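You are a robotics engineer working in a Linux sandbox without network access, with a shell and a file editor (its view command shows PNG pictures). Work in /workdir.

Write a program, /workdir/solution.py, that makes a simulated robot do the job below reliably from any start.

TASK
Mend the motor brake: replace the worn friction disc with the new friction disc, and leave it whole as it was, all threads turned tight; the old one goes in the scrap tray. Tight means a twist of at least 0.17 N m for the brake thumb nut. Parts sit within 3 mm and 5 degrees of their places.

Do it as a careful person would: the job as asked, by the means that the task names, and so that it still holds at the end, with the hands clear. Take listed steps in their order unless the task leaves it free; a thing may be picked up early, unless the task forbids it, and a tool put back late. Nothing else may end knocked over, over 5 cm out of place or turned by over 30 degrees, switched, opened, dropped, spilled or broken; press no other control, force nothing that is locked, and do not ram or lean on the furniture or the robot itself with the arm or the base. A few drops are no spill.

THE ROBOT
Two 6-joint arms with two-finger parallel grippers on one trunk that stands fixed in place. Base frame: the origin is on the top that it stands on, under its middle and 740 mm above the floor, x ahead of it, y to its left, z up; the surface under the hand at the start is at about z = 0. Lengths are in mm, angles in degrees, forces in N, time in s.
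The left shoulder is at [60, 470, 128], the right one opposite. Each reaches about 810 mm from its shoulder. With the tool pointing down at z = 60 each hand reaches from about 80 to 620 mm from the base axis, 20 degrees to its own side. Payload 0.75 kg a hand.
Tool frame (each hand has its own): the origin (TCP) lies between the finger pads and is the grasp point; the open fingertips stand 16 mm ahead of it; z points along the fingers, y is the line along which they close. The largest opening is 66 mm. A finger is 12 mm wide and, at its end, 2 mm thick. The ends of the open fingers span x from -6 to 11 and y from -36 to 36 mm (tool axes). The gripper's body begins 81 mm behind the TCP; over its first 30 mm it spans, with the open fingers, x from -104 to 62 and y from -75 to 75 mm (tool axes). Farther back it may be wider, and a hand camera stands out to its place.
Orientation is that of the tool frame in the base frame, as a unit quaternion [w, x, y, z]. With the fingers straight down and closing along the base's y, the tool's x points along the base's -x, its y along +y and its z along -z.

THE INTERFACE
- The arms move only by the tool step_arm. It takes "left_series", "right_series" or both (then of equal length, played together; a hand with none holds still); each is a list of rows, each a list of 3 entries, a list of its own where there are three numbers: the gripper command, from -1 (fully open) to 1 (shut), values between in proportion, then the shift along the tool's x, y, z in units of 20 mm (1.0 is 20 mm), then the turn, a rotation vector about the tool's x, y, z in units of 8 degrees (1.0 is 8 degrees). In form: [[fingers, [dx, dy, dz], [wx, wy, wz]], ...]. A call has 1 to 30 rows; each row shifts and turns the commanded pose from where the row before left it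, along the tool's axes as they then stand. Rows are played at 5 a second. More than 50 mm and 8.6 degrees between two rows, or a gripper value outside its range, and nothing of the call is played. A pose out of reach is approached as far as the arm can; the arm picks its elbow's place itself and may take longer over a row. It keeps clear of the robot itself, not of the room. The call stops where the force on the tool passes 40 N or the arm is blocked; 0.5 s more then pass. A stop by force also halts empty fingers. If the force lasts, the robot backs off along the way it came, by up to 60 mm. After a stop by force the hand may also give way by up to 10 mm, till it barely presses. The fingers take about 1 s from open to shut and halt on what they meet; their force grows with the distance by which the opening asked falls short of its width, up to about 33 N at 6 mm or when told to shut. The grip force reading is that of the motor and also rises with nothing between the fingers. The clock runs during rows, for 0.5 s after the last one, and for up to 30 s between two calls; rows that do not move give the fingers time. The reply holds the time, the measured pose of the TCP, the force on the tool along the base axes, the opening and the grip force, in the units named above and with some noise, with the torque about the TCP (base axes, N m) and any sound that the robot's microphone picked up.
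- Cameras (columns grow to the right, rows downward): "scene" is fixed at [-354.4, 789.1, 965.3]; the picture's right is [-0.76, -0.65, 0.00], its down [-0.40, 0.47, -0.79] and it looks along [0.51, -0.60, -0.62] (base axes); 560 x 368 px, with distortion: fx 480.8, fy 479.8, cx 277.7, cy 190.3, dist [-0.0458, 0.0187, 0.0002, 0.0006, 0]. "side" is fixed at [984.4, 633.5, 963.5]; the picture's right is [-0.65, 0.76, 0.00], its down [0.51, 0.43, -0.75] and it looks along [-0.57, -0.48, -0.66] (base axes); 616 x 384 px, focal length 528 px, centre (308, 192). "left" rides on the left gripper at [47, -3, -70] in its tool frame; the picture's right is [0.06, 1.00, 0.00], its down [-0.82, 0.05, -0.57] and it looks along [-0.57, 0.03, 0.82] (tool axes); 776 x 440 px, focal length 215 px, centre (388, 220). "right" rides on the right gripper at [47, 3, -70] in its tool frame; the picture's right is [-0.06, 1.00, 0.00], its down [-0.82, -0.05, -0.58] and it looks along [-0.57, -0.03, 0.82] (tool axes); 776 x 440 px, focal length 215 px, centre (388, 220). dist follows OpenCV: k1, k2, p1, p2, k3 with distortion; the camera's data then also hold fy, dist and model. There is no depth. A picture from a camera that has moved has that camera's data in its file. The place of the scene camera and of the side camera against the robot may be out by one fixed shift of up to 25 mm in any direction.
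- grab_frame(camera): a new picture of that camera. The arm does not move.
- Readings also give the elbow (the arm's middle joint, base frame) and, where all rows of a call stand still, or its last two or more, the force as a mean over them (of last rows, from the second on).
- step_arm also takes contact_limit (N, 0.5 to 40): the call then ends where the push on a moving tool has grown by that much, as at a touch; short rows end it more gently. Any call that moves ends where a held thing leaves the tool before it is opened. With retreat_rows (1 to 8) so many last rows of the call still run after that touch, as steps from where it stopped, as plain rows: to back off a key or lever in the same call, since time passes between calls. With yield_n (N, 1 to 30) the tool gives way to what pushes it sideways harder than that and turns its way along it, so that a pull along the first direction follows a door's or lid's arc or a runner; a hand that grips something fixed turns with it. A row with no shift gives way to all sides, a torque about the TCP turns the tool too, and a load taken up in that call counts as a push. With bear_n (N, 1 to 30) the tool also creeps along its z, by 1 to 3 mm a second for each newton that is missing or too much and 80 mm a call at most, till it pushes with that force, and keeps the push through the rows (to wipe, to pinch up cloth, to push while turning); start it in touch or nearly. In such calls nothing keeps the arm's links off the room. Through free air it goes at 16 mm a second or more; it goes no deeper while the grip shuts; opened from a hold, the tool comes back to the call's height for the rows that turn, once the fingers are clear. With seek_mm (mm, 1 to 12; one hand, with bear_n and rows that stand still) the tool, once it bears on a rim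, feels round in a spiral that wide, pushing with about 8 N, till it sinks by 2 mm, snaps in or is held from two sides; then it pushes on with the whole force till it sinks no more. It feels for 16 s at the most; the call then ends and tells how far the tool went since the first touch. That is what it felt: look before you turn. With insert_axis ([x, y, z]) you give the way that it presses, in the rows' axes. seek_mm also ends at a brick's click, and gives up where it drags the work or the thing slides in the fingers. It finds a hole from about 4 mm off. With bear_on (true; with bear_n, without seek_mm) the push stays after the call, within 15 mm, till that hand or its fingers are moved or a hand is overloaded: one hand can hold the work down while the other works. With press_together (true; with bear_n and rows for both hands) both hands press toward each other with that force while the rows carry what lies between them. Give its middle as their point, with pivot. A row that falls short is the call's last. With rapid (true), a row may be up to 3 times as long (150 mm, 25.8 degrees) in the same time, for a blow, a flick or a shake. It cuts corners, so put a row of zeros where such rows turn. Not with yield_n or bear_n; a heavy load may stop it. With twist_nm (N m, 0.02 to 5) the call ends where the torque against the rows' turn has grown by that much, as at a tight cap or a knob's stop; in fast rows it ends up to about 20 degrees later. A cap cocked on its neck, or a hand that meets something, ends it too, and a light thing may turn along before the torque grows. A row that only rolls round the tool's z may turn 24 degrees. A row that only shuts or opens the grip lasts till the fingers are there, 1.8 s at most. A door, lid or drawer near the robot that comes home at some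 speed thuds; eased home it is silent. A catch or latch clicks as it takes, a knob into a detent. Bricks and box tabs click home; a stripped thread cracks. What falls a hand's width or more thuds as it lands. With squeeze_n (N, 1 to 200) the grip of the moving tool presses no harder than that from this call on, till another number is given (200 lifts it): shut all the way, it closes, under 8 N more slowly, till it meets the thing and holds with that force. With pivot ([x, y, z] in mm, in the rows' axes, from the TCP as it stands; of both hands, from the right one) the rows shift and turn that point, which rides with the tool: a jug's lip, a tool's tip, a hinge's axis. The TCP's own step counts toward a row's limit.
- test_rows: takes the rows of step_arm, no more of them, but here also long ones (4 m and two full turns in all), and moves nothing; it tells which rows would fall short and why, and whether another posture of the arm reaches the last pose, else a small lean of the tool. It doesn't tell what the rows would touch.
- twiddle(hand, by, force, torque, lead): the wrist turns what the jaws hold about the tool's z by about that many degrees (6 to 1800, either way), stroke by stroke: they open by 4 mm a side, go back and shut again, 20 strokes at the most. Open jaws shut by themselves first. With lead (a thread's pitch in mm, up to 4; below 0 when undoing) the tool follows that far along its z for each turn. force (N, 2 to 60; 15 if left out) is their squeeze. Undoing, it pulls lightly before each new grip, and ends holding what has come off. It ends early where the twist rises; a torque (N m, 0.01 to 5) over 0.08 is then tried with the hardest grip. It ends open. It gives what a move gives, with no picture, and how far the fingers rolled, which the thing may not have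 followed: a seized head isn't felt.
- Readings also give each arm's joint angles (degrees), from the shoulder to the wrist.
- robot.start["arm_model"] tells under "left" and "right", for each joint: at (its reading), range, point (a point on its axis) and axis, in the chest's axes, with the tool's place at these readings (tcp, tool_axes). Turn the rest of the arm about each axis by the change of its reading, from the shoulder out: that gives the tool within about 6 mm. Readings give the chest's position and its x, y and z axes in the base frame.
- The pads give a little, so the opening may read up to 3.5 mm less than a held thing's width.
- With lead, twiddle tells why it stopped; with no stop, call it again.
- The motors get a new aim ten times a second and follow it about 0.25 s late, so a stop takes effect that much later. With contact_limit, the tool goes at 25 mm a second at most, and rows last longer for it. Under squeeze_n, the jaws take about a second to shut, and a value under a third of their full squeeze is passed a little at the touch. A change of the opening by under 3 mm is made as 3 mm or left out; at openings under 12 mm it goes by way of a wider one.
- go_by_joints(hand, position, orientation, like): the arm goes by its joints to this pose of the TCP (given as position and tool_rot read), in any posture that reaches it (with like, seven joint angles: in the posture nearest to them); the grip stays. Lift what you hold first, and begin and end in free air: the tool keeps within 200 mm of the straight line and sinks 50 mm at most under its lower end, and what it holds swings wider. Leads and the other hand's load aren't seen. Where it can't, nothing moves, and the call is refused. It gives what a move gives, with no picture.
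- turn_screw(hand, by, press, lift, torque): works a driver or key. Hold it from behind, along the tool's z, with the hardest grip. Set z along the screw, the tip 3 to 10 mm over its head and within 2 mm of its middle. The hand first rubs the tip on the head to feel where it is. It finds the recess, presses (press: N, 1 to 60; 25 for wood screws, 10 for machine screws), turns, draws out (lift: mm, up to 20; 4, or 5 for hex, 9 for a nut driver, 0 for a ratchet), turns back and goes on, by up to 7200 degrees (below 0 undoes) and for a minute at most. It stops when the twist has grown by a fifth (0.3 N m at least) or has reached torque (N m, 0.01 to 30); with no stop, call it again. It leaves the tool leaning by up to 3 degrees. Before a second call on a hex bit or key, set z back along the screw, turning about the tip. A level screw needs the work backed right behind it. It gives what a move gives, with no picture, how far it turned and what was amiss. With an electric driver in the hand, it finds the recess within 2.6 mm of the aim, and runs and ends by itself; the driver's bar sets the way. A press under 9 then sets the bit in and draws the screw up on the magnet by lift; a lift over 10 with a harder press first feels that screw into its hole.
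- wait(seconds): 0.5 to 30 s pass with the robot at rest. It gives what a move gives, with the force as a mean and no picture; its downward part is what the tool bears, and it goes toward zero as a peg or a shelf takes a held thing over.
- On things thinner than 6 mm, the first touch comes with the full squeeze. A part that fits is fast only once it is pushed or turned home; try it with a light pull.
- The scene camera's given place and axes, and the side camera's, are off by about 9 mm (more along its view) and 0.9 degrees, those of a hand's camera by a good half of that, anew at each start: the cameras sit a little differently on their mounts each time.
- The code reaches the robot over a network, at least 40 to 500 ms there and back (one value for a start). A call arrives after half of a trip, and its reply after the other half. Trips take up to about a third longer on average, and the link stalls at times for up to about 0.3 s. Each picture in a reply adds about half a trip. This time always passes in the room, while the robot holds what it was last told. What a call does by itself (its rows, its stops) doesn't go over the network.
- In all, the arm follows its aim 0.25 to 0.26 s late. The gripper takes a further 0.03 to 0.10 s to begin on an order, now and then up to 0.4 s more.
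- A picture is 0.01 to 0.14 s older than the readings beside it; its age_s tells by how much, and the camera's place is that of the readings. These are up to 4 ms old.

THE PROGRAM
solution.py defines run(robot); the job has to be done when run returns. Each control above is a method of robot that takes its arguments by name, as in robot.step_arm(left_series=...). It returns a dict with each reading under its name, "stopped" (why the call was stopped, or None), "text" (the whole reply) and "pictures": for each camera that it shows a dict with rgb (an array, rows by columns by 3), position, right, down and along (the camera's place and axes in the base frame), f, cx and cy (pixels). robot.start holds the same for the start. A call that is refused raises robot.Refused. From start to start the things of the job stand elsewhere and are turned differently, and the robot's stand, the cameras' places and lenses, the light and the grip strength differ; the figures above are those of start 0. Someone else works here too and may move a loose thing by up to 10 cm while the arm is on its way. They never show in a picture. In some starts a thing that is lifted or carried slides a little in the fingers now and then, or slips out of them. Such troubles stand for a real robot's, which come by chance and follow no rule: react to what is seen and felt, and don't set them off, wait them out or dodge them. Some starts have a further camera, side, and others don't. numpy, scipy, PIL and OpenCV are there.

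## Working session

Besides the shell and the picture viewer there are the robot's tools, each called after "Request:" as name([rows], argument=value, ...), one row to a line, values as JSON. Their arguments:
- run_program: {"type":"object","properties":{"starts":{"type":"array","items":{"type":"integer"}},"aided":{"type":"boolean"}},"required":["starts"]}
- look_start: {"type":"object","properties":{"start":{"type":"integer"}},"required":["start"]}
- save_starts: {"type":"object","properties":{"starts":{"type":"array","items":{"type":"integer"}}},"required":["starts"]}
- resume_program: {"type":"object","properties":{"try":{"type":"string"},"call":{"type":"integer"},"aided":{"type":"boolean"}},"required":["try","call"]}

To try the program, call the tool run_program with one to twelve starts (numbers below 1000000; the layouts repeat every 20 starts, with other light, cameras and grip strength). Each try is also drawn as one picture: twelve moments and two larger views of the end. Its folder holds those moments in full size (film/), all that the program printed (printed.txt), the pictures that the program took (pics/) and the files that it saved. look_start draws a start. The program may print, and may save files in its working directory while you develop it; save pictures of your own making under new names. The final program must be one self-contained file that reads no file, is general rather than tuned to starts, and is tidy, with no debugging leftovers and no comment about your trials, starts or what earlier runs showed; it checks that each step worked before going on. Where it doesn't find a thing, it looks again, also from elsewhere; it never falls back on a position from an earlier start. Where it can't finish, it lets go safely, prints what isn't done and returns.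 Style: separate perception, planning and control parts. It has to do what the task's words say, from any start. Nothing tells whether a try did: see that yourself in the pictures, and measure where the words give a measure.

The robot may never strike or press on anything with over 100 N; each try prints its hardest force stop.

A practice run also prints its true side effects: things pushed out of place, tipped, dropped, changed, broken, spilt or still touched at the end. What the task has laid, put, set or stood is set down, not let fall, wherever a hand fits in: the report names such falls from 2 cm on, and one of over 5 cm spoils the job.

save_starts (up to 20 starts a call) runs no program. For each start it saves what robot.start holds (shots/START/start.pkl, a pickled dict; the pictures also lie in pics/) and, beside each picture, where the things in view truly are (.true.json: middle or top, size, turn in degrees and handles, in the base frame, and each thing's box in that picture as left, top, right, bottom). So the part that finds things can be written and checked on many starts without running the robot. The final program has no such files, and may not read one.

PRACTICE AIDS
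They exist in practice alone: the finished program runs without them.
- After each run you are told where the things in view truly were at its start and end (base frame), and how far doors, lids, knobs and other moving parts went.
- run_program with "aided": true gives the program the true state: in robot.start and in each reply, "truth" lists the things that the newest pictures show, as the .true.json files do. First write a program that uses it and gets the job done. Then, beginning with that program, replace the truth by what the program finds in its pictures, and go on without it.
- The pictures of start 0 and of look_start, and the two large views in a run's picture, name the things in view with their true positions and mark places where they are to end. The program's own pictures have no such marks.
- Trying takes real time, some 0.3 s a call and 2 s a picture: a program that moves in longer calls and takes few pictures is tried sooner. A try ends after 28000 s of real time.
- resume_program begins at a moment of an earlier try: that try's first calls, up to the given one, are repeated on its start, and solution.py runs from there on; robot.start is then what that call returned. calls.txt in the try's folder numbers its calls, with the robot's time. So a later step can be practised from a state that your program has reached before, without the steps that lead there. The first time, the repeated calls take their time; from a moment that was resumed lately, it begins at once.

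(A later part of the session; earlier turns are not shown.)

```bash
cd /workdir; cat > /tmp/lst.py <<'E'
import json,pickle,glob
for s in range(20):
    d=pickle.load(open(f'shots/{s}/start.pkl','rb'))
    th={}
    for f in glob.glob(f'shots/{s}/pics/*.true.json'):
        for i,t in enumerate(json.load(open(f))['things']):
            th[(t['name'],tuple(t.get('centre',t.get('top'))))]=t
    print('=====',s,d['left_position'],d['right_position'],{k:(v['rgb'].shape[:2],v['f']) for k,v in d['pictures'].items()}, d['pictures']['scene']['position'])
    for k,t in th.items():
        print('   ',t['name'],k[1],t['size'],t['yaw'],t.get('foot_top_z'))
E
python3 /tmp/lst.py
```

```text
===== 0 [273.4, 97.7, 303.7] [265.2, -117.0, 304.0] {'scene': ((368, 560), 480.8), 'right': ((440, 776), 214.7), 'left': ((440, 776), 214.7), 'side': ((384, 616), 527.5)} [-354.4  789.1  965.3]
    new friction disc (295.0, 200.0, 17.0) [52.0, 52.0, 9.0] -76.0 [12.0, 21.0]
    brake armature (295.0, 0.0, 71.0) [101.0, 58.0, 8.0] -90.0 [67.0, 75.0]
    brake magnet (295.0, 0.0, 89.0) [99.0, 58.0, 26.0] -90.0 [76.0, 102.0]
    brake thumb nut (295.0, 41.0, 109.0) [24.0, 24.0, 14.0] -90.0 [102.0, 116.0]
    brake thumb nut (295.0, -41.0, 109.0) [24.0, 24.0, 14.0] -90.0 [102.0, 116.0]
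    white brake fan (295.0, 0.0, 138.0) [104.0, 104.0, 32.0] -90.0 [122.0, 154.0]
    worn friction disc (295.0, 0.0, 63.0) [52.0, 52.0, 9.0] -90.0 [58.0, 67.0]
    scrap (295.0, -250.0, 5.0) [148.0, 108.0] -90.0 None
    scrap tray (295.0, -250.0, 18.0) [160.0, 120.0, 35.0] -90.0 [0.0, 35.0]
    brake leaflet (513.0, 271.0, 133.0) [420.0, 193.0, 265.0] -85.0 [0.0, 265.0]
===== 1 [282.1, 69.0, 303.5] [306.4, -178.7, 304.3] {'scene': ((368, 560), 444.1), 'right': ((440, 776), 214.7), 'left': ((440, 776), 214.7), 'side': ((384, 616), 420.0)} [-217.8 -615.7  552.4]
    new friction disc (300.0, 201.0, 17.0) [52.0, 52.0, 9.0] -71.0 [12.0, 21.0]
    brake armature (295.0, 0.0, 71.0) [101.0, 58.0, 8.0] -90.0 [67.0, 75.0]
    brake magnet (295.0, 0.0, 89.0) [99.0, 58.0, 26.0] -90.0 [76.0, 102.0]
    brake thumb nut (295.0, -41.0, 109.0) [24.0, 24.0, 14.0] -90.0 [102.0, 116.0]
    white brake fan (295.0, 0.0, 138.0) [104.0, 104.0, 32.0] -90.0 [122.0, 154.0]
    worn friction disc (295.0, 0.0, 63.0) [52.0, 52.0, 9.0] -90.0 [58.0, 67.0]
    scrap (295.0, -250.0, 5.0) [148.0, 108.0] -90.0 None
    scrap tray (295.0, -250.0, 18.0) [160.0, 120.0, 35.0] -90.0 [0.0, 35.0]
    brake leaflet (519.0, 102.0, 133.0) [420.0, 193.0, 265.0] -95.0 [0.0, 265.0]
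===== 2 [276.5, 88.0, 304.3] [255.2, -136.5, 329.5] {'scene': ((368, 560), 480.8), 'right': ((440, 776), 214.7), 'left': ((440, 776), 214.7), 'side': ((384, 616), 385.0)} [-659.8 -538.   853.8]
    new friction disc (245.0, 200.0, 17.0) [52.0, 52.0, 9.0] -76.0 [12.0, 21.0]
    brake armature (245.0, 0.0, 71.0) [101.0, 58.0, 8.0] -90.0 [67.0, 75.0]
    brake magnet (245.0, 0.0, 89.0) [99.0, 58.0, 26.0] -90.0 [76.0, 102.0]
    brake thumb nut (245.0, 41.0, 109.0) [24.0, 24.0, 14.0] -90.0 [102.0, 116.0]
    brake thumb nut (245.0, -41.0, 109.0) [24.0, 24.0, 14.0] -90.0 [102.0, 116.0]
    white brake fan (245.0, 0.0, 138.0) [104.0, 104.0, 32.0] -90.0 [122.0, 154.0]
    worn friction disc (245.0, 0.0, 63.0) [52.0, 52.0, 9.0] -90.0 [58.0, 67.0]
    scrap (245.0, -250.0, 5.0) [148.0, 108.0] -90.0 None
    scrap tray (245.0, -250.0, 18.0) [160.0, 120.0, 35.0] -90.0 [0.0, 35.0]
    brake leaflet (503.0, 243.0, 133.0) [420.0, 193.0, 265.0] -105.0 [0.0, 265.0]
===== 3 [269.8, 108.3, 304.2] [304.3, -181.6, 304.9] {'scene': ((368, 560), 480.8), 'right': ((440, 776), 214.7), 'left': ((440, 776), 214.7), 'side': ((384, 616), 428.7)} [-590.6  832.6 1153.7]
    new friction disc (295.0, 200.0, 17.0) [52.0, 52.0, 9.0] -76.0 [12.0, 21.0]
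    brake armature (295.0, 0.0, 71.0) [101.0, 58.0, 8.0] -90.0 [67.0, 75.0]
    brake magnet (295.0, 0.0, 89.0) [99.0, 58.0, 26.0] -90.0 [76.0, 102.0]
    brake thumb nut (295.0, 41.0, 109.0) [24.0, 24.0, 14.0] -90.0 [102.0, 116.0]
    brake thumb nut (295.0, -41.0, 109.0) [24.0, 24.0, 14.0] -90.0 [102.0, 116.0]
    white brake fan (295.0, 0.0, 138.0) [104.0, 104.0, 32.0] -90.0 [122.0, 154.0]
    scrap (295.0, -250.0, 5.0) [148.0, 108.0] -90.0 None
    scrap tray (295.0, -250.0, 18.0) [160.0, 120.0, 35.0] -90.0 [0.0, 35.0]
    brake leaflet (629.0, 117.0, 133.0) [420.0, 193.0, 265.0] -79.0 [0.0, 265.0]
===== 4 [265.0, 119.0, 304.9] [305.3, -180.4, 327.3] {'scene': ((368, 560), 480.8), 'right': ((440, 776), 214.7), 'left': ((440, 776), 214.7), 'side': ((384, 616), 437.0)} [-639.5  968.5 1205.5]
    new friction disc (297.0, 198.0, 17.0) [52.0, 52.0, 9.0] -76.0 [12.0, 21.0]
    brake armature (295.0, 0.0, 71.0) [101.0, 58.0, 8.0] -90.0 [67.0, 75.0]
    brake magnet (295.0, 0.0, 89.0) [99.0, 58.0, 26.0] -90.0 [76.0, 102.0]
    brake thumb nut (295.0, 41.0, 109.0) [24.0, 24.0, 14.0] -90.0 [102.0, 116.0]
    brake thumb nut (295.0, -41.0, 109.0) [24.0, 24.0, 14.0] -90.0 [102.0, 116.0]
    white brake fan (295.0, 0.0, 138.0) [104.0, 104.0, 32.0] -90.0 [122.0, 154.0]
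    worn friction disc (295.0, 0.0, 63.0) [52.0, 52.0, 9.0] -90.0 [58.0, 67.0]
    scrap (295.0, -250.0, 5.0) [148.0, 108.0] -90.0 None
    scrap tray (295.0, -250.0, 18.0) [160.0, 120.0, 35.0] -90.0 [0.0, 35.0]
    brake leaflet (542.0, 255.0, 133.0) [420.0, 193.0, 265.0] -89.0 [0.0, 265.0]
===== 5 [257.0, 134.8, 305.1] [300.6, -469.9, 326.2] {'scene': ((368, 560), 480.8), 'right': ((440, 776), 214.7), 'left': ((440, 776), 214.7), 'side': ((384, 616), 412.9)} [-368.1 -355.8  842.8]
    new friction disc (242.0, 249.0, 17.0) [52.0, 52.0, 9.0] -75.0 [12.0, 21.0]
    brake armature (245.0, 50.0, 71.0) [101.0, 58.0, 8.0] -90.0 [67.0, 75.0]
    brake magnet (245.0, 50.0, 89.0) [99.0, 58.0, 26.0] -90.0 [76.0, 102.0]
    brake thumb nut (245.0, 91.0, 109.0) [24.0, 24.0, 14.0] -90.0 [102.0, 116.0]
    brake thumb nut (245.0, 9.0, 109.0) [24.0, 24.0, 14.0] -90.0 [102.0, 116.0]
    white brake fan (245.0, 50.0, 138.0) [104.0, 104.0, 32.0] -90.0 [122.0, 154.0]
    worn friction disc (245.0, 50.0, 63.0) [52.0, 52.0, 9.0] -90.0 [58.0, 67.0]
    scrap (245.0, -200.0, 5.0) [148.0, 108.0] -90.0 None
    brake leaflet (540.0, 161.0, 133.0) [420.0, 193.0, 265.0] -110.0 [0.0, 265.0]
    slot nut (565.0, -428.0, 15.0) [34.0, 28.0, 22.0] -80.0 [4.0, 26.0]
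    hex nut (565.0, -553.0, 11.0) [29.0, 26.0, 13.0] -80.0 [4.0, 17.0]
    scrap tray (245.0, -200.0, 18.0) [160.0, 120.0, 35.0] -90.0 [0.0, 35.0]
    slot nut (585.0, -474.0, 15.0) [34.0, 28.0, 22.0] -53.0 [4.0, 26.0]
    parts bin (615.0, -450.0, 40.0) [110.0, 170.0, 80.0] -90.0 [0.0, 80.0]
    hex nut (585.0, -599.0, 11.0) [29.0, 26.0, 13.0] -53.0 [4.0, 17.0]
===== 6 [397.2, 470.2, 302.0] [274.3, -224.5, 305.5] {'scene': ((368, 560), 480.8), 'right': ((440, 776), 214.7), 'left': ((440, 776), 214.7), 'side': ((384, 616), 527.5)} [-471.1  962.1  711.4]
    new friction disc (301.0, 147.0, 17.0) [52.0, 52.0, 9.0] -75.0 [12.0, 21.0]
    brake armature (295.0, -50.0, 71.0) [101.0, 58.0, 8.0] -90.0 [67.0, 75.0]
    brake magnet (295.0, -50.0, 89.0) [99.0, 58.0, 26.0] -90.0 [76.0, 102.0]
    brake thumb nut (295.0, -9.0, 109.0) [24.0, 24.0, 14.0] -90.0 [102.0, 116.0]
    brake thumb nut (295.0, -91.0, 109.0) [24.0, 24.0, 14.0] -90.0 [102.0, 116.0]
    white brake fan (295.0, -50.0, 138.0) [104.0, 104.0, 32.0] -90.0 [122.0, 154.0]
    worn friction disc (295.0, -50.0, 63.0) [52.0, 52.0, 9.0] -90.0 [58.0, 67.0]
    scrap (295.0, -300.0, 5.0) [148.0, 108.0] -90.0 None
    scrap tray (295.0, -300.0, 18.0) [160.0, 120.0, 35.0] -90.0 [0.0, 35.0]
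    brake leaflet (507.0, 184.0, 133.0) [420.0, 193.0, 265.0] -96.0 [0.0, 265.0]
===== 7 [350.6, 336.6, 305.9] [300.3, -470.1, 326.3] {'scene': ((368, 560), 480.8), 'right': ((440, 776), 214.7), 'left': ((440, 776), 214.7), 'side': ((384, 616), 527.5)} [ 205.9 -385.8 1095.1]
    new friction disc (202.0, 303.0, 17.0) [52.0, 52.0, 9.0] -76.0 [12.0, 21.0]
    brake armature (195.0, 100.0, 71.0) [101.0, 58.0, 8.0] -90.0 [67.0, 75.0]
    brake magnet (195.0, 100.0, 89.0) [99.0, 58.0, 26.0] -90.0 [76.0, 102.0]
    brake thumb nut (195.0, 59.0, 109.0) [24.0, 24.0, 14.0] -90.0 [102.0, 116.0]
    white brake fan (195.0, 100.0, 138.0) [104.0, 104.0, 32.0] -90.0 [122.0, 154.0]
    worn friction disc (195.0, 100.0, 63.0) [52.0, 52.0, 9.0] -90.0 [58.0, 67.0]
    scrap (195.0, -150.0, 5.0) [148.0, 108.0] -90.0 None
    brake leaflet (428.0, 245.0, 133.0) [420.0, 193.0, 265.0] -106.0 [0.0, 265.0]
    hex nut (515.0, -503.0, 11.0) [29.0, 26.0, 13.0] -80.0 [4.0, 17.0]
    slot nut (515.0, -378.0, 15.0) [34.0, 28.0, 22.0] -80.0 [4.0, 26.0]
    slot nut (535.0, -424.0, 15.0) [34.0, 28.0, 22.0] -53.0 [4.0, 26.0]
    hex nut (535.0, -549.0, 11.0) [29.0, 26.0, 13.0] -53.0 [4.0, 17.0]
    parts bin (565.0, -525.0, 40.0) [110.0, 170.0, 80.0] -90.0 [0.0, 80.0]
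    parts bin (565.0, -400.0, 40.0) [110.0, 170.0, 80.0] -90.0 [0.0, 80.0]
    hex nut (575.0, -513.0, 11.0) [29.0, 26.0, 13.0] -68.0 [4.0, 17.0]
    slot nut (575.0, -388.0, 15.0) [34.0, 28.0, 22.0] -68.0 [4.0, 26.0]
===== 8 [283.4, 64.8, 303.8] [318.1, -271.3, 305.9] {'scene': ((368, 560), 445.8), 'right': ((440, 776), 214.7), 'left': ((440, 776), 214.7), 'side': ((384, 616), 527.5)} [-344.8  337.8  371.6]
    new friction disc (294.0, 153.0, 17.0) [52.0, 52.0, 9.0] -75.0 [12.0, 21.0]
    brake armature (295.0, -50.0, 71.0) [101.0, 58.0, 8.0] -90.0 [67.0, 75.0]
    brake magnet (295.0, -50.0, 89.0) [99.0, 58.0, 26.0] -90.0 [76.0, 102.0]
    brake thumb nut (295.0, -9.0, 109.0) [24.0, 24.0, 14.0] -90.0 [102.0, 116.0]
    brake thumb nut (295.0, -91.0, 109.0) [24.0, 24.0, 14.0] -90.0 [102.0, 116.0]
    white brake fan (295.0, -50.0, 138.0) [104.0, 104.0, 32.0] -90.0 [122.0, 154.0]
    worn friction disc (295.0, -50.0, 63.0) [52.0, 52.0, 9.0] -90.0 [58.0, 67.0]
    scrap (295.0, -300.0, 5.0) [148.0, 108.0] -90.0 None
    scrap tray (295.0, -300.0, 18.0) [160.0, 120.0, 35.0] -90.0 [0.0, 35.0]
    brake leaflet (590.0, 70.0, 133.0) [420.0, 193.0, 265.0] -74.0 [0.0, 265.0]
===== 9 [277.1, 86.9, 304.5] [300.1, -188.5, 305.3] {'scene': ((368, 560), 480.8), 'right': ((440, 776), 214.7), 'left': ((440, 776), 214.7), 'side': ((384, 616), 453.8)} [-666.3  572.3  427.4]
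    new friction disc (292.0, 203.0, 17.0) [52.0, 52.0, 9.0] -74.0 [12.0, 21.0]
    brake armature (295.0, 0.0, 71.0) [101.0, 58.0, 8.0] -90.0 [67.0, 75.0]
    brake magnet (295.0, 0.0, 89.0) [99.0, 58.0, 26.0] -90.0 [76.0, 102.0]
    brake thumb nut (295.0, 41.0, 109.0) [24.0, 24.0, 14.0] -90.0 [102.0, 116.0]
    brake thumb nut (295.0, -41.0, 109.0) [24.0, 24.0, 14.0] -90.0 [102.0, 116.0]
    white brake fan (295.0, 0.0, 138.0) [104.0, 104.0, 32.0] -90.0 [122.0, 154.0]
    worn friction disc (295.0, 0.0, 63.0) [52.0, 52.0, 9.0] -90.0 [58.0, 67.0]
    scrap (295.0, -250.0, 5.0) [148.0, 108.0] -90.0 None
    scrap tray (295.0, -250.0, 18.0) [160.0, 120.0, 35.0] -90.0 [0.0, 35.0]
    brake leaflet (601.0, 167.0, 133.0) [420.0, 193.0, 265.0] -73.0 [0.0, 265.0]
===== 10 [397.1, 469.7, 301.3] [319.2, -271.3, 305.2] {'scene': ((368, 560), 449.6), 'right': ((440, 776), 214.7), 'left': ((440, 776), 214.7), 'side': ((384, 616), 479.8)} [-158.5 -627.8  698.6]
    new friction disc (292.0, 145.0, 17.0) [52.0, 52.0, 9.0] -78.0 [12.0, 21.0]
    brake armature (295.0, -50.0, 71.0) [101.0, 58.0, 8.0] -90.0 [67.0, 75.0]
    brake magnet (295.0, -50.0, 89.0) [99.0, 58.0, 26.0] -90.0 [76.0, 102.0]
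    brake thumb nut (295.0, -9.0, 109.0) [24.0, 24.0, 14.0] -90.0 [102.0, 116.0]
    brake thumb nut (295.0, -91.0, 109.0) [24.0, 24.0, 14.0] -90.0 [102.0, 116.0]
    white brake fan (295.0, -50.0, 138.0) [104.0, 104.0, 32.0] -90.0 [122.0, 154.0]
    worn friction disc (295.0, -50.0, 63.0) [52.0, 52.0, 9.0] -90.0 [58.0, 67.0]
    scrap (295.0, -300.0, 5.0) [148.0, 108.0] -90.0 None
    scrap tray (295.0, -300.0, 18.0) [160.0, 120.0, 35.0] -90.0 [0.0, 35.0]
    brake leaflet (493.0, 121.0, 133.0) [420.0, 193.0, 265.0] -89.0 [0.0, 265.0]
===== 11 [279.3, 81.3, 304.0] [270.9, -104.6, 304.1] {'scene': ((368, 560), 480.8), 'right': ((440, 776), 214.7), 'left': ((440, 776), 214.7), 'side': ((384, 616), 468.6)} [-481.6 -918.8  399.9]
    new friction disc (296.0, 194.0, 17.0) [52.0, 52.0, 9.0] -84.0 [12.0, 21.0]
    brake armature (295.0, 0.0, 71.0) [101.0, 58.0, 8.0] -90.0 [67.0, 75.0]
    brake magnet (295.0, 0.0, 89.0) [99.0, 58.0, 26.0] -90.0 [76.0, 102.0]
    brake thumb nut (295.0, 41.0, 109.0) [24.0, 24.0, 14.0] -90.0 [102.0, 116.0]
    brake thumb nut (295.0, -41.0, 109.0) [24.0, 24.0, 14.0] -90.0 [102.0, 116.0]
    white brake fan (295.0, 0.0, 138.0) [104.0, 104.0, 32.0] -90.0 [122.0, 154.0]
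    worn friction disc (295.0, 0.0, 63.0) [52.0, 52.0, 9.0] -90.0 [58.0, 67.0]
    scrap (295.0, -250.0, 5.0) [148.0, 108.0] -90.0 None
    brake leaflet (530.0, 95.0, 133.0) [420.0, 193.0, 265.0] -101.0 [0.0, 265.0]
    scrap tray (295.0, -250.0, 18.0) [160.0, 120.0, 35.0] -90.0 [0.0, 35.0]
===== 12 [290.6, 202.7, 304.8] [277.4, -85.9, 304.3] {'scene': ((368, 560), 480.8), 'right': ((440, 776), 214.7), 'left': ((440, 776), 214.7), 'side': ((384, 616), 468.1)} [-574.7  875.   822.6]
    new friction disc (241.0, 245.0, 17.0) [52.0, 52.0, 9.0] -71.0 [12.0, 21.0]
    brake armature (245.0, 50.0, 71.0) [101.0, 58.0, 8.0] -90.0 [67.0, 75.0]
    brake magnet (245.0, 50.0, 89.0) [99.0, 58.0, 26.0] -90.0 [76.0, 102.0]
    brake thumb nut (245.0, 91.0, 109.0) [24.0, 24.0, 14.0] -90.0 [102.0, 116.0]
    brake thumb nut (245.0, 9.0, 109.0) [24.0, 24.0, 14.0] -90.0 [102.0, 116.0]
    white brake fan (245.0, 50.0, 138.0) [104.0, 104.0, 32.0] -90.0 [122.0, 154.0]
    worn friction disc (245.0, 50.0, 63.0) [52.0, 52.0, 9.0] -90.0 [58.0, 67.0]
    scrap (245.0, -200.0, 5.0) [148.0, 108.0] -90.0 None
    brake leaflet (432.0, 350.0, 133.0) [420.0, 193.0, 265.0] -85.0 [0.0, 265.0]
    scrap tray (245.0, -200.0, 18.0) [160.0, 120.0, 35.0] -90.0 [0.0, 35.0]
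===== 13 [278.0, 82.7, 303.6] [301.7, -185.8, 304.9] {'scene': ((368, 560), 480.8), 'right': ((440, 776), 214.7), 'left': ((440, 776), 214.7), 'side': ((384, 616), 527.5)} [ 896.3 -978.1  385. ]
    new friction disc (295.0, 200.0, 17.0) [52.0, 52.0, 9.0] -76.0 [12.0, 21.0]
    brake armature (295.0, 0.0, 71.0) [101.0, 58.0, 8.0] -90.0 [67.0, 75.0]
    brake magnet (295.0, 0.0, 89.0) [99.0, 58.0, 26.0] -90.0 [76.0, 102.0]
    brake thumb nut (295.0, -41.0, 109.0) [24.0, 24.0, 14.0] -90.0 [102.0, 116.0]
    white brake fan (295.0, 0.0, 138.0) [104.0, 104.0, 32.0] -90.0 [122.0, 154.0]
    worn friction disc (295.0, 0.0, 63.0) [52.0, 52.0, 9.0] -90.0 [58.0, 67.0]
    scrap (295.0, -250.0, 5.0) [148.0, 108.0] -90.0 None
    scrap tray (295.0, -250.0, 18.0) [160.0, 120.0, 35.0] -90.0 [0.0, 35.0]
    brake leaflet (574.0, 75.0, 133.0) [420.0, 193.0, 265.0] -85.0 [0.0, 265.0]
===== 14 [397.8, 469.9, 302.4] [278.5, -219.4, 305.4] {'scene': ((368, 560), 480.8), 'right': ((440, 776), 214.7), 'left': ((440, 776), 214.7), 'side': ((384, 616), 480.0)} [ 15.2 575.1 905.3]
    new friction disc (295.0, 150.0, 17.0) [52.0, 52.0, 9.0] -76.0 [12.0, 21.0]
    brake armature (295.0, -50.0, 71.0) [101.0, 58.0, 8.0] -90.0 [67.0, 75.0]
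    brake magnet (295.0, -50.0, 89.0) [99.0, 58.0, 26.0] -90.0 [76.0, 102.0]
    brake thumb nut (295.0, -9.0, 109.0) [24.0, 24.0, 14.0] -90.0 [102.0, 116.0]
    brake thumb nut (295.0, -91.0, 109.0) [24.0, 24.0, 14.0] -90.0 [102.0, 116.0]
    white brake fan (295.0, -50.0, 138.0) [104.0, 104.0, 32.0] -90.0 [122.0, 154.0]
    worn friction disc (295.0, -50.0, 63.0) [52.0, 52.0, 9.0] -90.0 [58.0, 67.0]
    scrap (295.0, -300.0, 5.0) [148.0, 108.0] -90.0 None
    scrap tray (295.0, -300.0, 18.0) [160.0, 120.0, 35.0] -90.0 [0.0, 35.0]
    brake leaflet (582.0, -5.0, 133.0) [420.0, 193.0, 265.0] -94.0 [0.0, 265.0]
===== 15 [269.9, 107.3, 304.3] [306.6, -177.4, 304.7] {'scene': ((368, 560), 356.3), 'right': ((440, 776), 214.7), 'left': ((440, 776), 214.7), 'side': ((384, 616), 527.5)} [564.1 591.2 724.3]
    new friction disc (295.0, 200.0, 17.0) [52.0, 52.0, 9.0] -76.0 [12.0, 21.0]
    brake armature (295.0, 0.0, 71.0) [101.0, 58.0, 8.0] -90.0 [67.0, 75.0]
    brake magnet (295.0, 0.0, 89.0) [99.0, 58.0, 26.0] -90.0 [76.0, 102.0]
    brake thumb nut (295.0, 41.0, 109.0) [24.0, 24.0, 14.0] -90.0 [102.0, 116.0]
    brake thumb nut (295.0, -41.0, 109.0) [24.0, 24.0, 14.0] -90.0 [102.0, 116.0]
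    white brake fan (295.0, 0.0, 138.0) [104.0, 104.0, 32.0] -90.0 [122.0, 154.0]
    scrap (295.0, -250.0, 5.0) [148.0, 108.0] -90.0 None
    scrap tray (295.0, -250.0, 18.0) [160.0, 120.0, 35.0] -90.0 [0.0, 35.0]
    brake leaflet (519.0, 193.0, 133.0) [420.0, 193.0, 265.0] -89.0 [0.0, 265.0]
===== 16 [290.7, 202.4, 305.2] [285.0, -56.2, 304.0] {'scene': ((368, 560), 439.6), 'right': ((440, 776), 214.7), 'left': ((440, 776), 214.7), 'side': ((384, 616), 527.5)} [-222.5 -507.6  505.6]
    new friction disc (293.0, 308.0, 17.0) [52.0, 52.0, 9.0] -74.0 [12.0, 21.0]
    brake armature (295.0, 100.0, 71.0) [101.0, 58.0, 8.0] -90.0 [67.0, 75.0]
    brake magnet (295.0, 100.0, 89.0) [99.0, 58.0, 26.0] -90.0 [76.0, 102.0]
    brake thumb nut (295.0, 141.0, 109.0) [24.0, 24.0, 14.0] -90.0 [102.0, 116.0]
    brake thumb nut (295.0, 59.0, 109.0) [24.0, 24.0, 14.0] -90.0 [102.0, 116.0]
    white brake fan (295.0, 100.0, 138.0) [104.0, 104.0, 32.0] -90.0 [122.0, 154.0]
    worn friction disc (295.0, 100.0, 63.0) [52.0, 52.0, 9.0] -90.0 [58.0, 67.0]
    scrap (295.0, -150.0, 5.0) [148.0, 108.0] -90.0 None
    scrap tray (295.0, -150.0, 18.0) [160.0, 120.0, 35.0] -90.0 [0.0, 35.0]
    brake leaflet (562.0, 161.0, 133.0) [420.0, 193.0, 265.0] -99.0 [0.0, 265.0]
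===== 17 [262.8, 124.0, 304.7] [281.6, -70.9, 303.1] {'scene': ((368, 560), 454.0), 'right': ((440, 776), 214.7), 'left': ((440, 776), 214.7), 'side': ((384, 616), 527.5)} [-300.9  453.1  608.7]
    new friction disc (254.0, 256.0, 17.0) [52.0, 52.0, 9.0] -76.0 [12.0, 21.0]
    brake armature (245.0, 50.0, 71.0) [101.0, 58.0, 8.0] -90.0 [67.0, 75.0]
    brake magnet (245.0, 50.0, 89.0) [99.0, 58.0, 26.0] -90.0 [76.0, 102.0]
    brake thumb nut (245.0, 91.0, 109.0) [24.0, 24.0, 14.0] -90.0 [102.0, 116.0]
    brake thumb nut (245.0, 9.0, 109.0) [24.0, 24.0, 14.0] -90.0 [102.0, 116.0]
    white brake fan (245.0, 50.0, 138.0) [104.0, 104.0, 32.0] -90.0 [122.0, 154.0]
    worn friction disc (245.0, 50.0, 63.0) [52.0, 52.0, 9.0] -90.0 [58.0, 67.0]
    scrap (245.0, -200.0, 5.0) [148.0, 108.0] -90.0 None
    scrap tray (245.0, -200.0, 18.0) [160.0, 120.0, 35.0] -90.0 [0.0, 35.0]
    brake leaflet (501.0, 87.0, 133.0) [420.0, 193.0, 265.0] -80.0 [0.0, 265.0]
===== 18 [293.5, 199.2, 304.5] [300.3, -470.0, 326.3] {'scene': ((368, 560), 454.8), 'right': ((440, 776), 214.7), 'left': ((440, 776), 214.7), 'side': ((384, 616), 527.5)} [-390.1 -362.   884.3]
    new friction disc (239.0, 249.0, 17.0) [52.0, 52.0, 9.0] -70.0 [12.0, 21.0]
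    brake armature (245.0, 50.0, 71.0) [101.0, 58.0, 8.0] -90.0 [67.0, 75.0]
    brake magnet (245.0, 50.0, 89.0) [99.0, 58.0, 26.0] -90.0 [76.0, 102.0]
    brake thumb nut (245.0, 91.0, 109.0) [24.0, 24.0, 14.0] -90.0 [102.0, 116.0]
    brake thumb nut (245.0, 9.0, 109.0) [24.0, 24.0, 14.0] -90.0 [102.0, 116.0]
    white brake fan (245.0, 50.0, 138.0) [104.0, 104.0, 32.0] -90.0 [122.0, 154.0]
    worn friction disc (245.0, 50.0, 63.0) [52.0, 52.0, 9.0] -90.0 [58.0, 67.0]
    scrap (245.0, -200.0, 5.0) [148.0, 108.0] -90.0 None
    brake leaflet (502.0, 319.0, 133.0) [420.0, 193.0, 265.0] -105.0 [0.0, 265.0]
    slot nut (565.0, -428.0, 15.0) [34.0, 28.0, 22.0] -80.0 [4.0, 26.0]
    scrap tray (245.0, -200.0, 18.0) [160.0, 120.0, 35.0] -90.0 [0.0, 35.0]
    hex nut (565.0, -553.0, 11.0) [29.0, 26.0, 13.0] -80.0 [4.0, 17.0]
    slot nut (585.0, -474.0, 15.0) [34.0, 28.0, 22.0] -53.0 [4.0, 26.0]
    parts bin (615.0, -450.0, 40.0) [110.0, 170.0, 80.0] -90.0 [0.0, 80.0]
    hex nut (585.0, -599.0, 11.0) [29.0, 26.0, 13.0] -53.0 [4.0, 17.0]
===== 19 [280.6, 77.1, 304.6] [266.4, -115.1, 304.5] {'scene': ((368, 560), 480.8), 'right': ((440, 776), 214.7), 'left': ((440, 776), 214.7), 'side': ((384, 616), 527.5)} [-574.8 -880.4  533.5]
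    new friction disc (195.0, 200.0, 17.0) [52.0, 52.0, 9.0] -76.0 [12.0, 21.0]
    brake armature (195.0, 0.0, 71.0) [101.0, 58.0, 8.0] -90.0 [67.0, 75.0]
    brake magnet (195.0, 0.0, 89.0) [99.0, 58.0, 26.0] -90.0 [76.0, 102.0]
    brake thumb nut (195.0, 41.0, 109.0) [24.0, 24.0, 14.0] -90.0 [102.0, 116.0]
    brake thumb nut (195.0, -41.0, 109.0) [24.0, 24.0, 14.0] -90.0 [102.0, 116.0]
    white brake fan (195.0, 0.0, 138.0) [104.0, 104.0, 32.0] -90.0 [122.0, 154.0]
    worn friction disc (195.0, 0.0, 63.0) [52.0, 52.0, 9.0] -90.0 [58.0, 67.0]
    scrap (195.0, -250.0, 5.0) [148.0, 108.0] -90.0 None
    brake leaflet (516.0, 126.0, 133.0) [420.0, 193.0, 265.0] -102.0 [0.0, 265.0]
    scrap tray (195.0, -250.0, 18.0) [160.0, 120.0, 35.0] -90.0 [0.0, 35.0]
```

```bash
cd /workdir; mkdir -p v; cat > /tmp/m.py <<'E'
import pickle,cv2,numpy as np
for cam,n in (('scene',0),('side',1)):
  for part in range(2):
    ims=[]
    for s in range(part*10,part*10+9+1):
        d=pickle.load(open(f'shots/{s}/start.pkl','rb'))
        im=d['pictures'][cam]['rgb'][:,:,::-1].copy()
        im=cv2.resize(im,(560,368))
        cv2.putText(im,str(s),(5,25),0,0.8,(0,255,255),2)
        ims.append(im)
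    ims+= [ims[0]*0]*2
    cv2.imwrite(f'v/{cam}{part}.png',np.vstack([np.hstack(ims[i*3:i*3+3]) for i in range(4)]))
E
python3 /tmp/m.py
```

```text
(no output)
```

View /workdir/v/scene0.png

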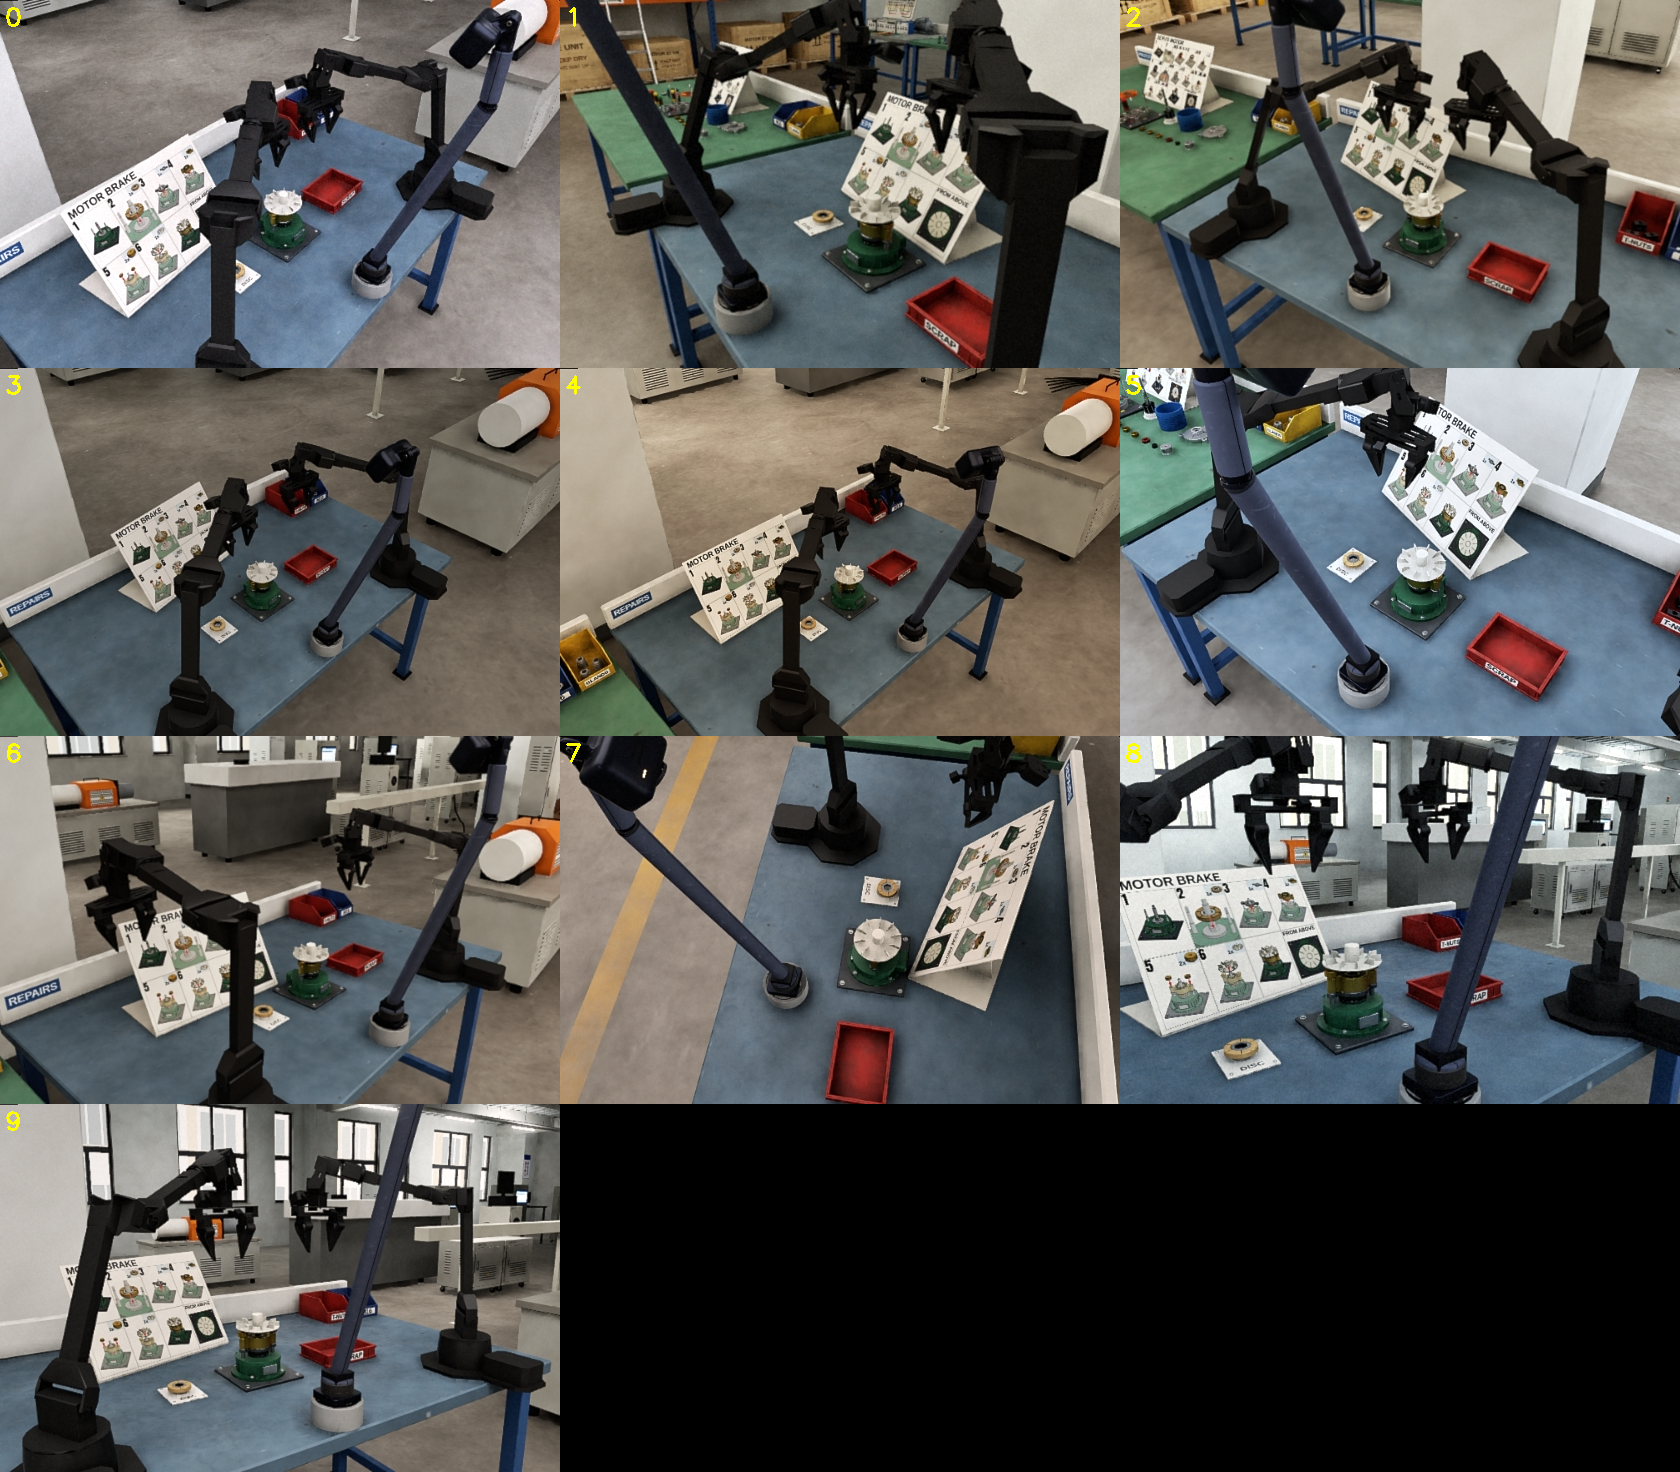

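```bash
cd /workdir; cat > base_lib.py <<'E'
import numpy as np, pickle, time
from scipy.spatial.transform import Rotation as Rot
np.set_printoptions(precision=2, suppress=True, linewidth=200)
DOWN=np.array([[-1,0,0],[0,1,0],[0,0,-1.]])
def q2R(q): return Rot.from_quat([q[1],q[2],q[3],q[0]]).as_matrix()
def rz(a): return Rot.from_euler('z',a,degrees=True).as_matrix()
def ry(a): return Rot.from_euler('y',a,degrees=True).as_matrix()
def rx(a): return Rot.from_euler('x',a,degrees=True).as_matrix()
LOG=[]
class Arm:
    def __init__(s,robot,hand):
        s.r=robot; s.h=hand; s.last=robot.start; s.g=-1
        s.cp=s.p.copy(); s.cR=s.R.copy()
    @property
    def p(s): return np.array(s.last[s.h+'_position'],float)
    @property
    def R(s): return q2R(s.last[s.h+'_tool_rot'])
    @property
    def F(s): return np.array(s.last[s.h+'_ft_force'],float)
    def rows(s,p0,R0,p,R,step=30,astep=8,g=None):
        g=s.g if g is None else g
        rv=Rot.from_matrix(R0.T@R).as_rotvec(degrees=True)
        n=max(1,int(np.ceil(max(np.linalg.norm(p-p0)/step,np.linalg.norm(rv)/astep))))
        out=[];Rk=R0
        for i in range(n):
            out.append([g,list(Rk.T@(p-p0)/n/20),list(rv/n/8)])
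            Rk=Rk@Rot.from_rotvec(rv/n,degrees=True).as_matrix()
        return out
    def play(s,rows,**kw):
        for i in range(0,len(rows),30):
            s.last=s.r.step_arm(**{s.h+'_series':rows[i:i+30]},**kw)
            if s.last['stopped']: print('STOP',s.last['stopped']); break
        return s.last
    def rep(s,tag=''):
        print(tag,s.h,'t',s.last['time_s'],'p',s.p,'err',s.p-s.cp,'rot',Rot.from_matrix(s.R@s.cR.T).as_rotvec(degrees=True),'F',s.F,'T',s.last[s.h+'_ft_torque'],'w',s.last[s.h+'_width'],s.last[s.h+'_finger_force'],'q',s.last[s.h+'_joint angles'])
    def move(s,p,R,frm='cmd',step=30,**kw):
        p=np.array(p,float)
        rows=s.rows(s.cp,s.cR,p,R,step) if frm=='cmd' else s.rows(s.p,s.R,p,R,step)
        s.play(rows,**kw); s.cp=p; s.cR=R; s.rep('move')
    def snap(s,tag,cam=None):
        r=s.r.grab_frame(camera=cam or s.h)
        LOG.append((tag,r))
        return r
def dump():
    pickle.dump(LOG,open('log.pkl','wb'))
E
cat > exp1.py <<'E'
def run(robot):
    L=Arm(robot,'left'); R=Arm(robot,'right')
    print([m for m in dir(robot) if not m.startswith('_')])
    R.move([280,-300,300],DOWN)
    print(R.last['text']); print(R.last.keys(), R.last['pictures'].keys())
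    R.play([[-1,[0,0,0],[0,0,0]]]*2); R.rep('still')
    R.play([[-1,[0,0,0],[0,0,0]]]*2); R.rep('still')
    for i in range(5):
        R.move(R.cp+[1,0,0],DOWN)
    for i in range(5):
        R.move(R.cp+[0,0,1],DOWN)
    for y in (150,270,390):
        L.move([400,y,230],ry(-25)@DOWN)
        r=L.snap('leaf')
    print(r['text'],r.keys())
    L.move([300,200,200],DOWN)
    L.move([270,200,70],DOWN); L.snap('disc')
    L.move([300,200,200],DOWN)
    L.move([265,0,200],DOWN); L.snap('fan')
    L.move([265,130,200],DOWN)
    L.move([295,110,110],rz(-90)@ry(-25)@DOWN); L.snap('side')
    L.move([295,95,80],rz(-90)@ry(-45)@DOWN); L.snap('side')
    L.move([295,200,200],DOWN)
    dump()
E
cat base_lib.py exp1.py > solution.py
```

```text
(no output)
```

Request:
run_program(starts=[0], aided=true)

```text
start 0: the program ran to its end; ended at 37 s after 31 calls; force stops 0; side effects: none; picture: runs/002_start0/film.png
truly, at the start (base frame, mm): new friction disc middle [295.0, 200.0, 17.0], turned -76.0 degrees; brake armature middle [295.0, 0.0, 71.0], turned -90.0 degrees; brake magnet middle [295.0, 0.0, 89.0], turned -90.0 degrees; brake thumb nut middle [295.0, 41.0, 109.0], turned -90.0 degrees; brake thumb nut middle [295.0, -41.0, 109.0], turned -90.0 degrees; white brake fan middle [295.0, 0.0, 138.0], turned -90.0 degrees; worn friction disc middle [295.0, 0.0, 63.0], turned -90.0 degrees; scrap top [295.0, -250.0, 5.0], turned -90.0 degrees; scrap tray middle [295.0, -250.0, 18.0], turned -90.0 degrees; brake leaflet middle [513.0, 271.0, 133.0], turned -85.0 degrees
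truly, at the end (base frame, mm): new friction disc middle [295.0, 200.0, 17.0], turned -76.0 degrees; brake armature middle [295.0, 0.0, 71.0], turned -90.0 degrees; brake magnet middle [295.0, 0.0, 89.0], turned -90.0 degrees; brake thumb nut middle [295.0, 41.0, 109.0], turned -90.0 degrees; brake thumb nut middle [295.0, -41.0, 109.0], turned -90.0 degrees; white brake fan middle [295.0, 0.0, 138.0], turned -90.0 degrees; worn friction disc middle [295.0, 0.0, 63.0], turned -90.0 degrees; scrap top [295.0, -250.0, 5.0], turned -90.0 degrees; brake leaflet middle [513.0, 271.0, 133.0], turned -85.0 degrees; scrap tray middle [295.0, -250.0, 18.0], turned -90.0 degrees
2.  -7.4] T [0.14, -0.28, -0.03] w 66.0 0.0 q [36.7, -13.3, 0.0, 90.4, 0.4, 103.0, 36.8]
move right t 12.3 p [ 284.2 -301.2  301.8] err [-0.8 -1.2 -2.2] rot [0.34 0.34 0.  ] F [-4.1 -2.7 -8. ] T [0.14, -0.3, -0.01] w 66.0 0.0 q [36.7, -13.3, 0.0, 90.2, 0.4, 103.2, 36.8]
move right t 13.2 p [ 284.3 -301.2  303.7] err [-0.7 -1.2 -1.3] rot [0.46 0.23 0.  ] F [-4.6 -2.1 -7.4] T [0.16, -0.31, -0.07] w 66.0 0.0 q [36.7, -13.3, 0.0, 89.9, 0.4, 103.4, 36.8]
move left t 15.1 p [399.4 146.5 221.6] err [-0.6 -3.5 -8.4] rot [ 0.61  1.46 -0.1 ] F [  8.8 -11.1   4.2] T [0.17, 0.24, 0.08] w 66.0 0.1 q [51.4, 11.1, 0.0, 80.1, -19.2, 74.9, 53.9]
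move left t 16.9 p [400.1 267.6 225.6] err [ 0.1 -2.4 -4.4] rot [ 0.14  0.99 -0.09] F [ 8.1 -7.2  4.9] T [0.25, 0.21, 0.08] w 66.0 0.0 q [38.1, -5.6, 0.0, 100.3, -15.9, 66.9, 41.9]
move left t 18.7 p [401.9 389.5 225.6] err [ 1.9 -0.5 -4.4] rot [-0.45  1.1  -0.1 ] F [ 9.7 -2.6  5.8] T [0.12, 0.26, 0.05] w 66.0 0.1 q [16.8, -16.1, 0.0, 110.8, -7.1, 62.4, 18.7]
taken dict_keys(['stopped', 'text', 'taken', 'truth', 'pictures'])
move left t 21.3 p [300.4 203.9 201.3] err [0.4 3.9 1.3] rot [-0.46 -0.23 -0.11] F [-7.   8.1 -6.1] T [-0.17, -0.23, -0.04] w 66.0 0.0 q [47.8, -0.3, 0.0, 95.5, 0.2, 84.3, 47.6]
move left t 23.0 p [273.  198.4  76.7] err [ 3.  -1.6  6.7] rot [-0.8  -0.34 -0.23] F [ 1.3 -1.7  5.8] T [0.29, 0.1, -0.08] w 66.0 0.0 q [51.8, 4.0, 0.0, 115.3, 0.2, 59.9, 51.5]
move left t 25.0 p [299.4 199.7 189.7] err [ -0.6  -0.3 -10.3] rot [0.8  0.92 0.  ] F [-1.7 -0.3 -7.3] T [-0.2, -0.19, 0.01] w 66.0 0.1 q [48.3, 1.5, 0.0, 95.6, 0.2, 84.1, 48.3]
move left t 27.1 p [265.2   2.6 202.4] err [0.2 2.6 2.4] rot [-0.23  0.   -0.23] F [-7.8 19.4 -8. ] T [-0.29, -0.01, -0.02] w 66.0 0.2 q [66.3, 33.5, 0.0, 45.6, 0.1, 100.7, 66.1]
move left t 29.1 p [266.2 126.4 193.8] err [ 1.2 -3.6 -6.2] rot [0.8  0.46 0.  ] F [  6.3 -12.1   4.3] T [0.26, 0.15, 0.02] w 66.0 0.1 q [59.0, 8.8, 0.0, 85.4, 0.1, 86.8, 59.0]
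move left t 32.1 p [295.7 109.1 117. ] err [ 0.7 -0.9  7. ] rot [-0.66 -0.56 -0.29] F [ 1.8 -1.4  5.2] T [0.23, 0.21, -0.13] w 66.0 0.0 q [49.5, 5.5, 0.0, 108.9, 21.9, 47.6, -53.2]
move left t 33.8 p [295.2  92.9  88.1] err [ 0.2 -2.1  8.1] rot [-0.62 -0.64 -0.7 ] F [ 2.5 -1.6  4.3] T [-0.01, 0.21, -0.25] w 66.0 0.1 q [44.9, 7.7, 0.0, 121.4, 66.0, 33.6, -97.9]
move left t 37.4 p [293.2 200.7 201.4] err [-1.8  0.7  1.4] rot [-0.46 -0.34 -0.57] F [-6.5  7.3 -5.5] T [-0.25, -0.15, -0.02] w 66.0 0.2 q [49.1, -0.7, 0.0, 95.9, 0.1, 84.3, 48.4]
```

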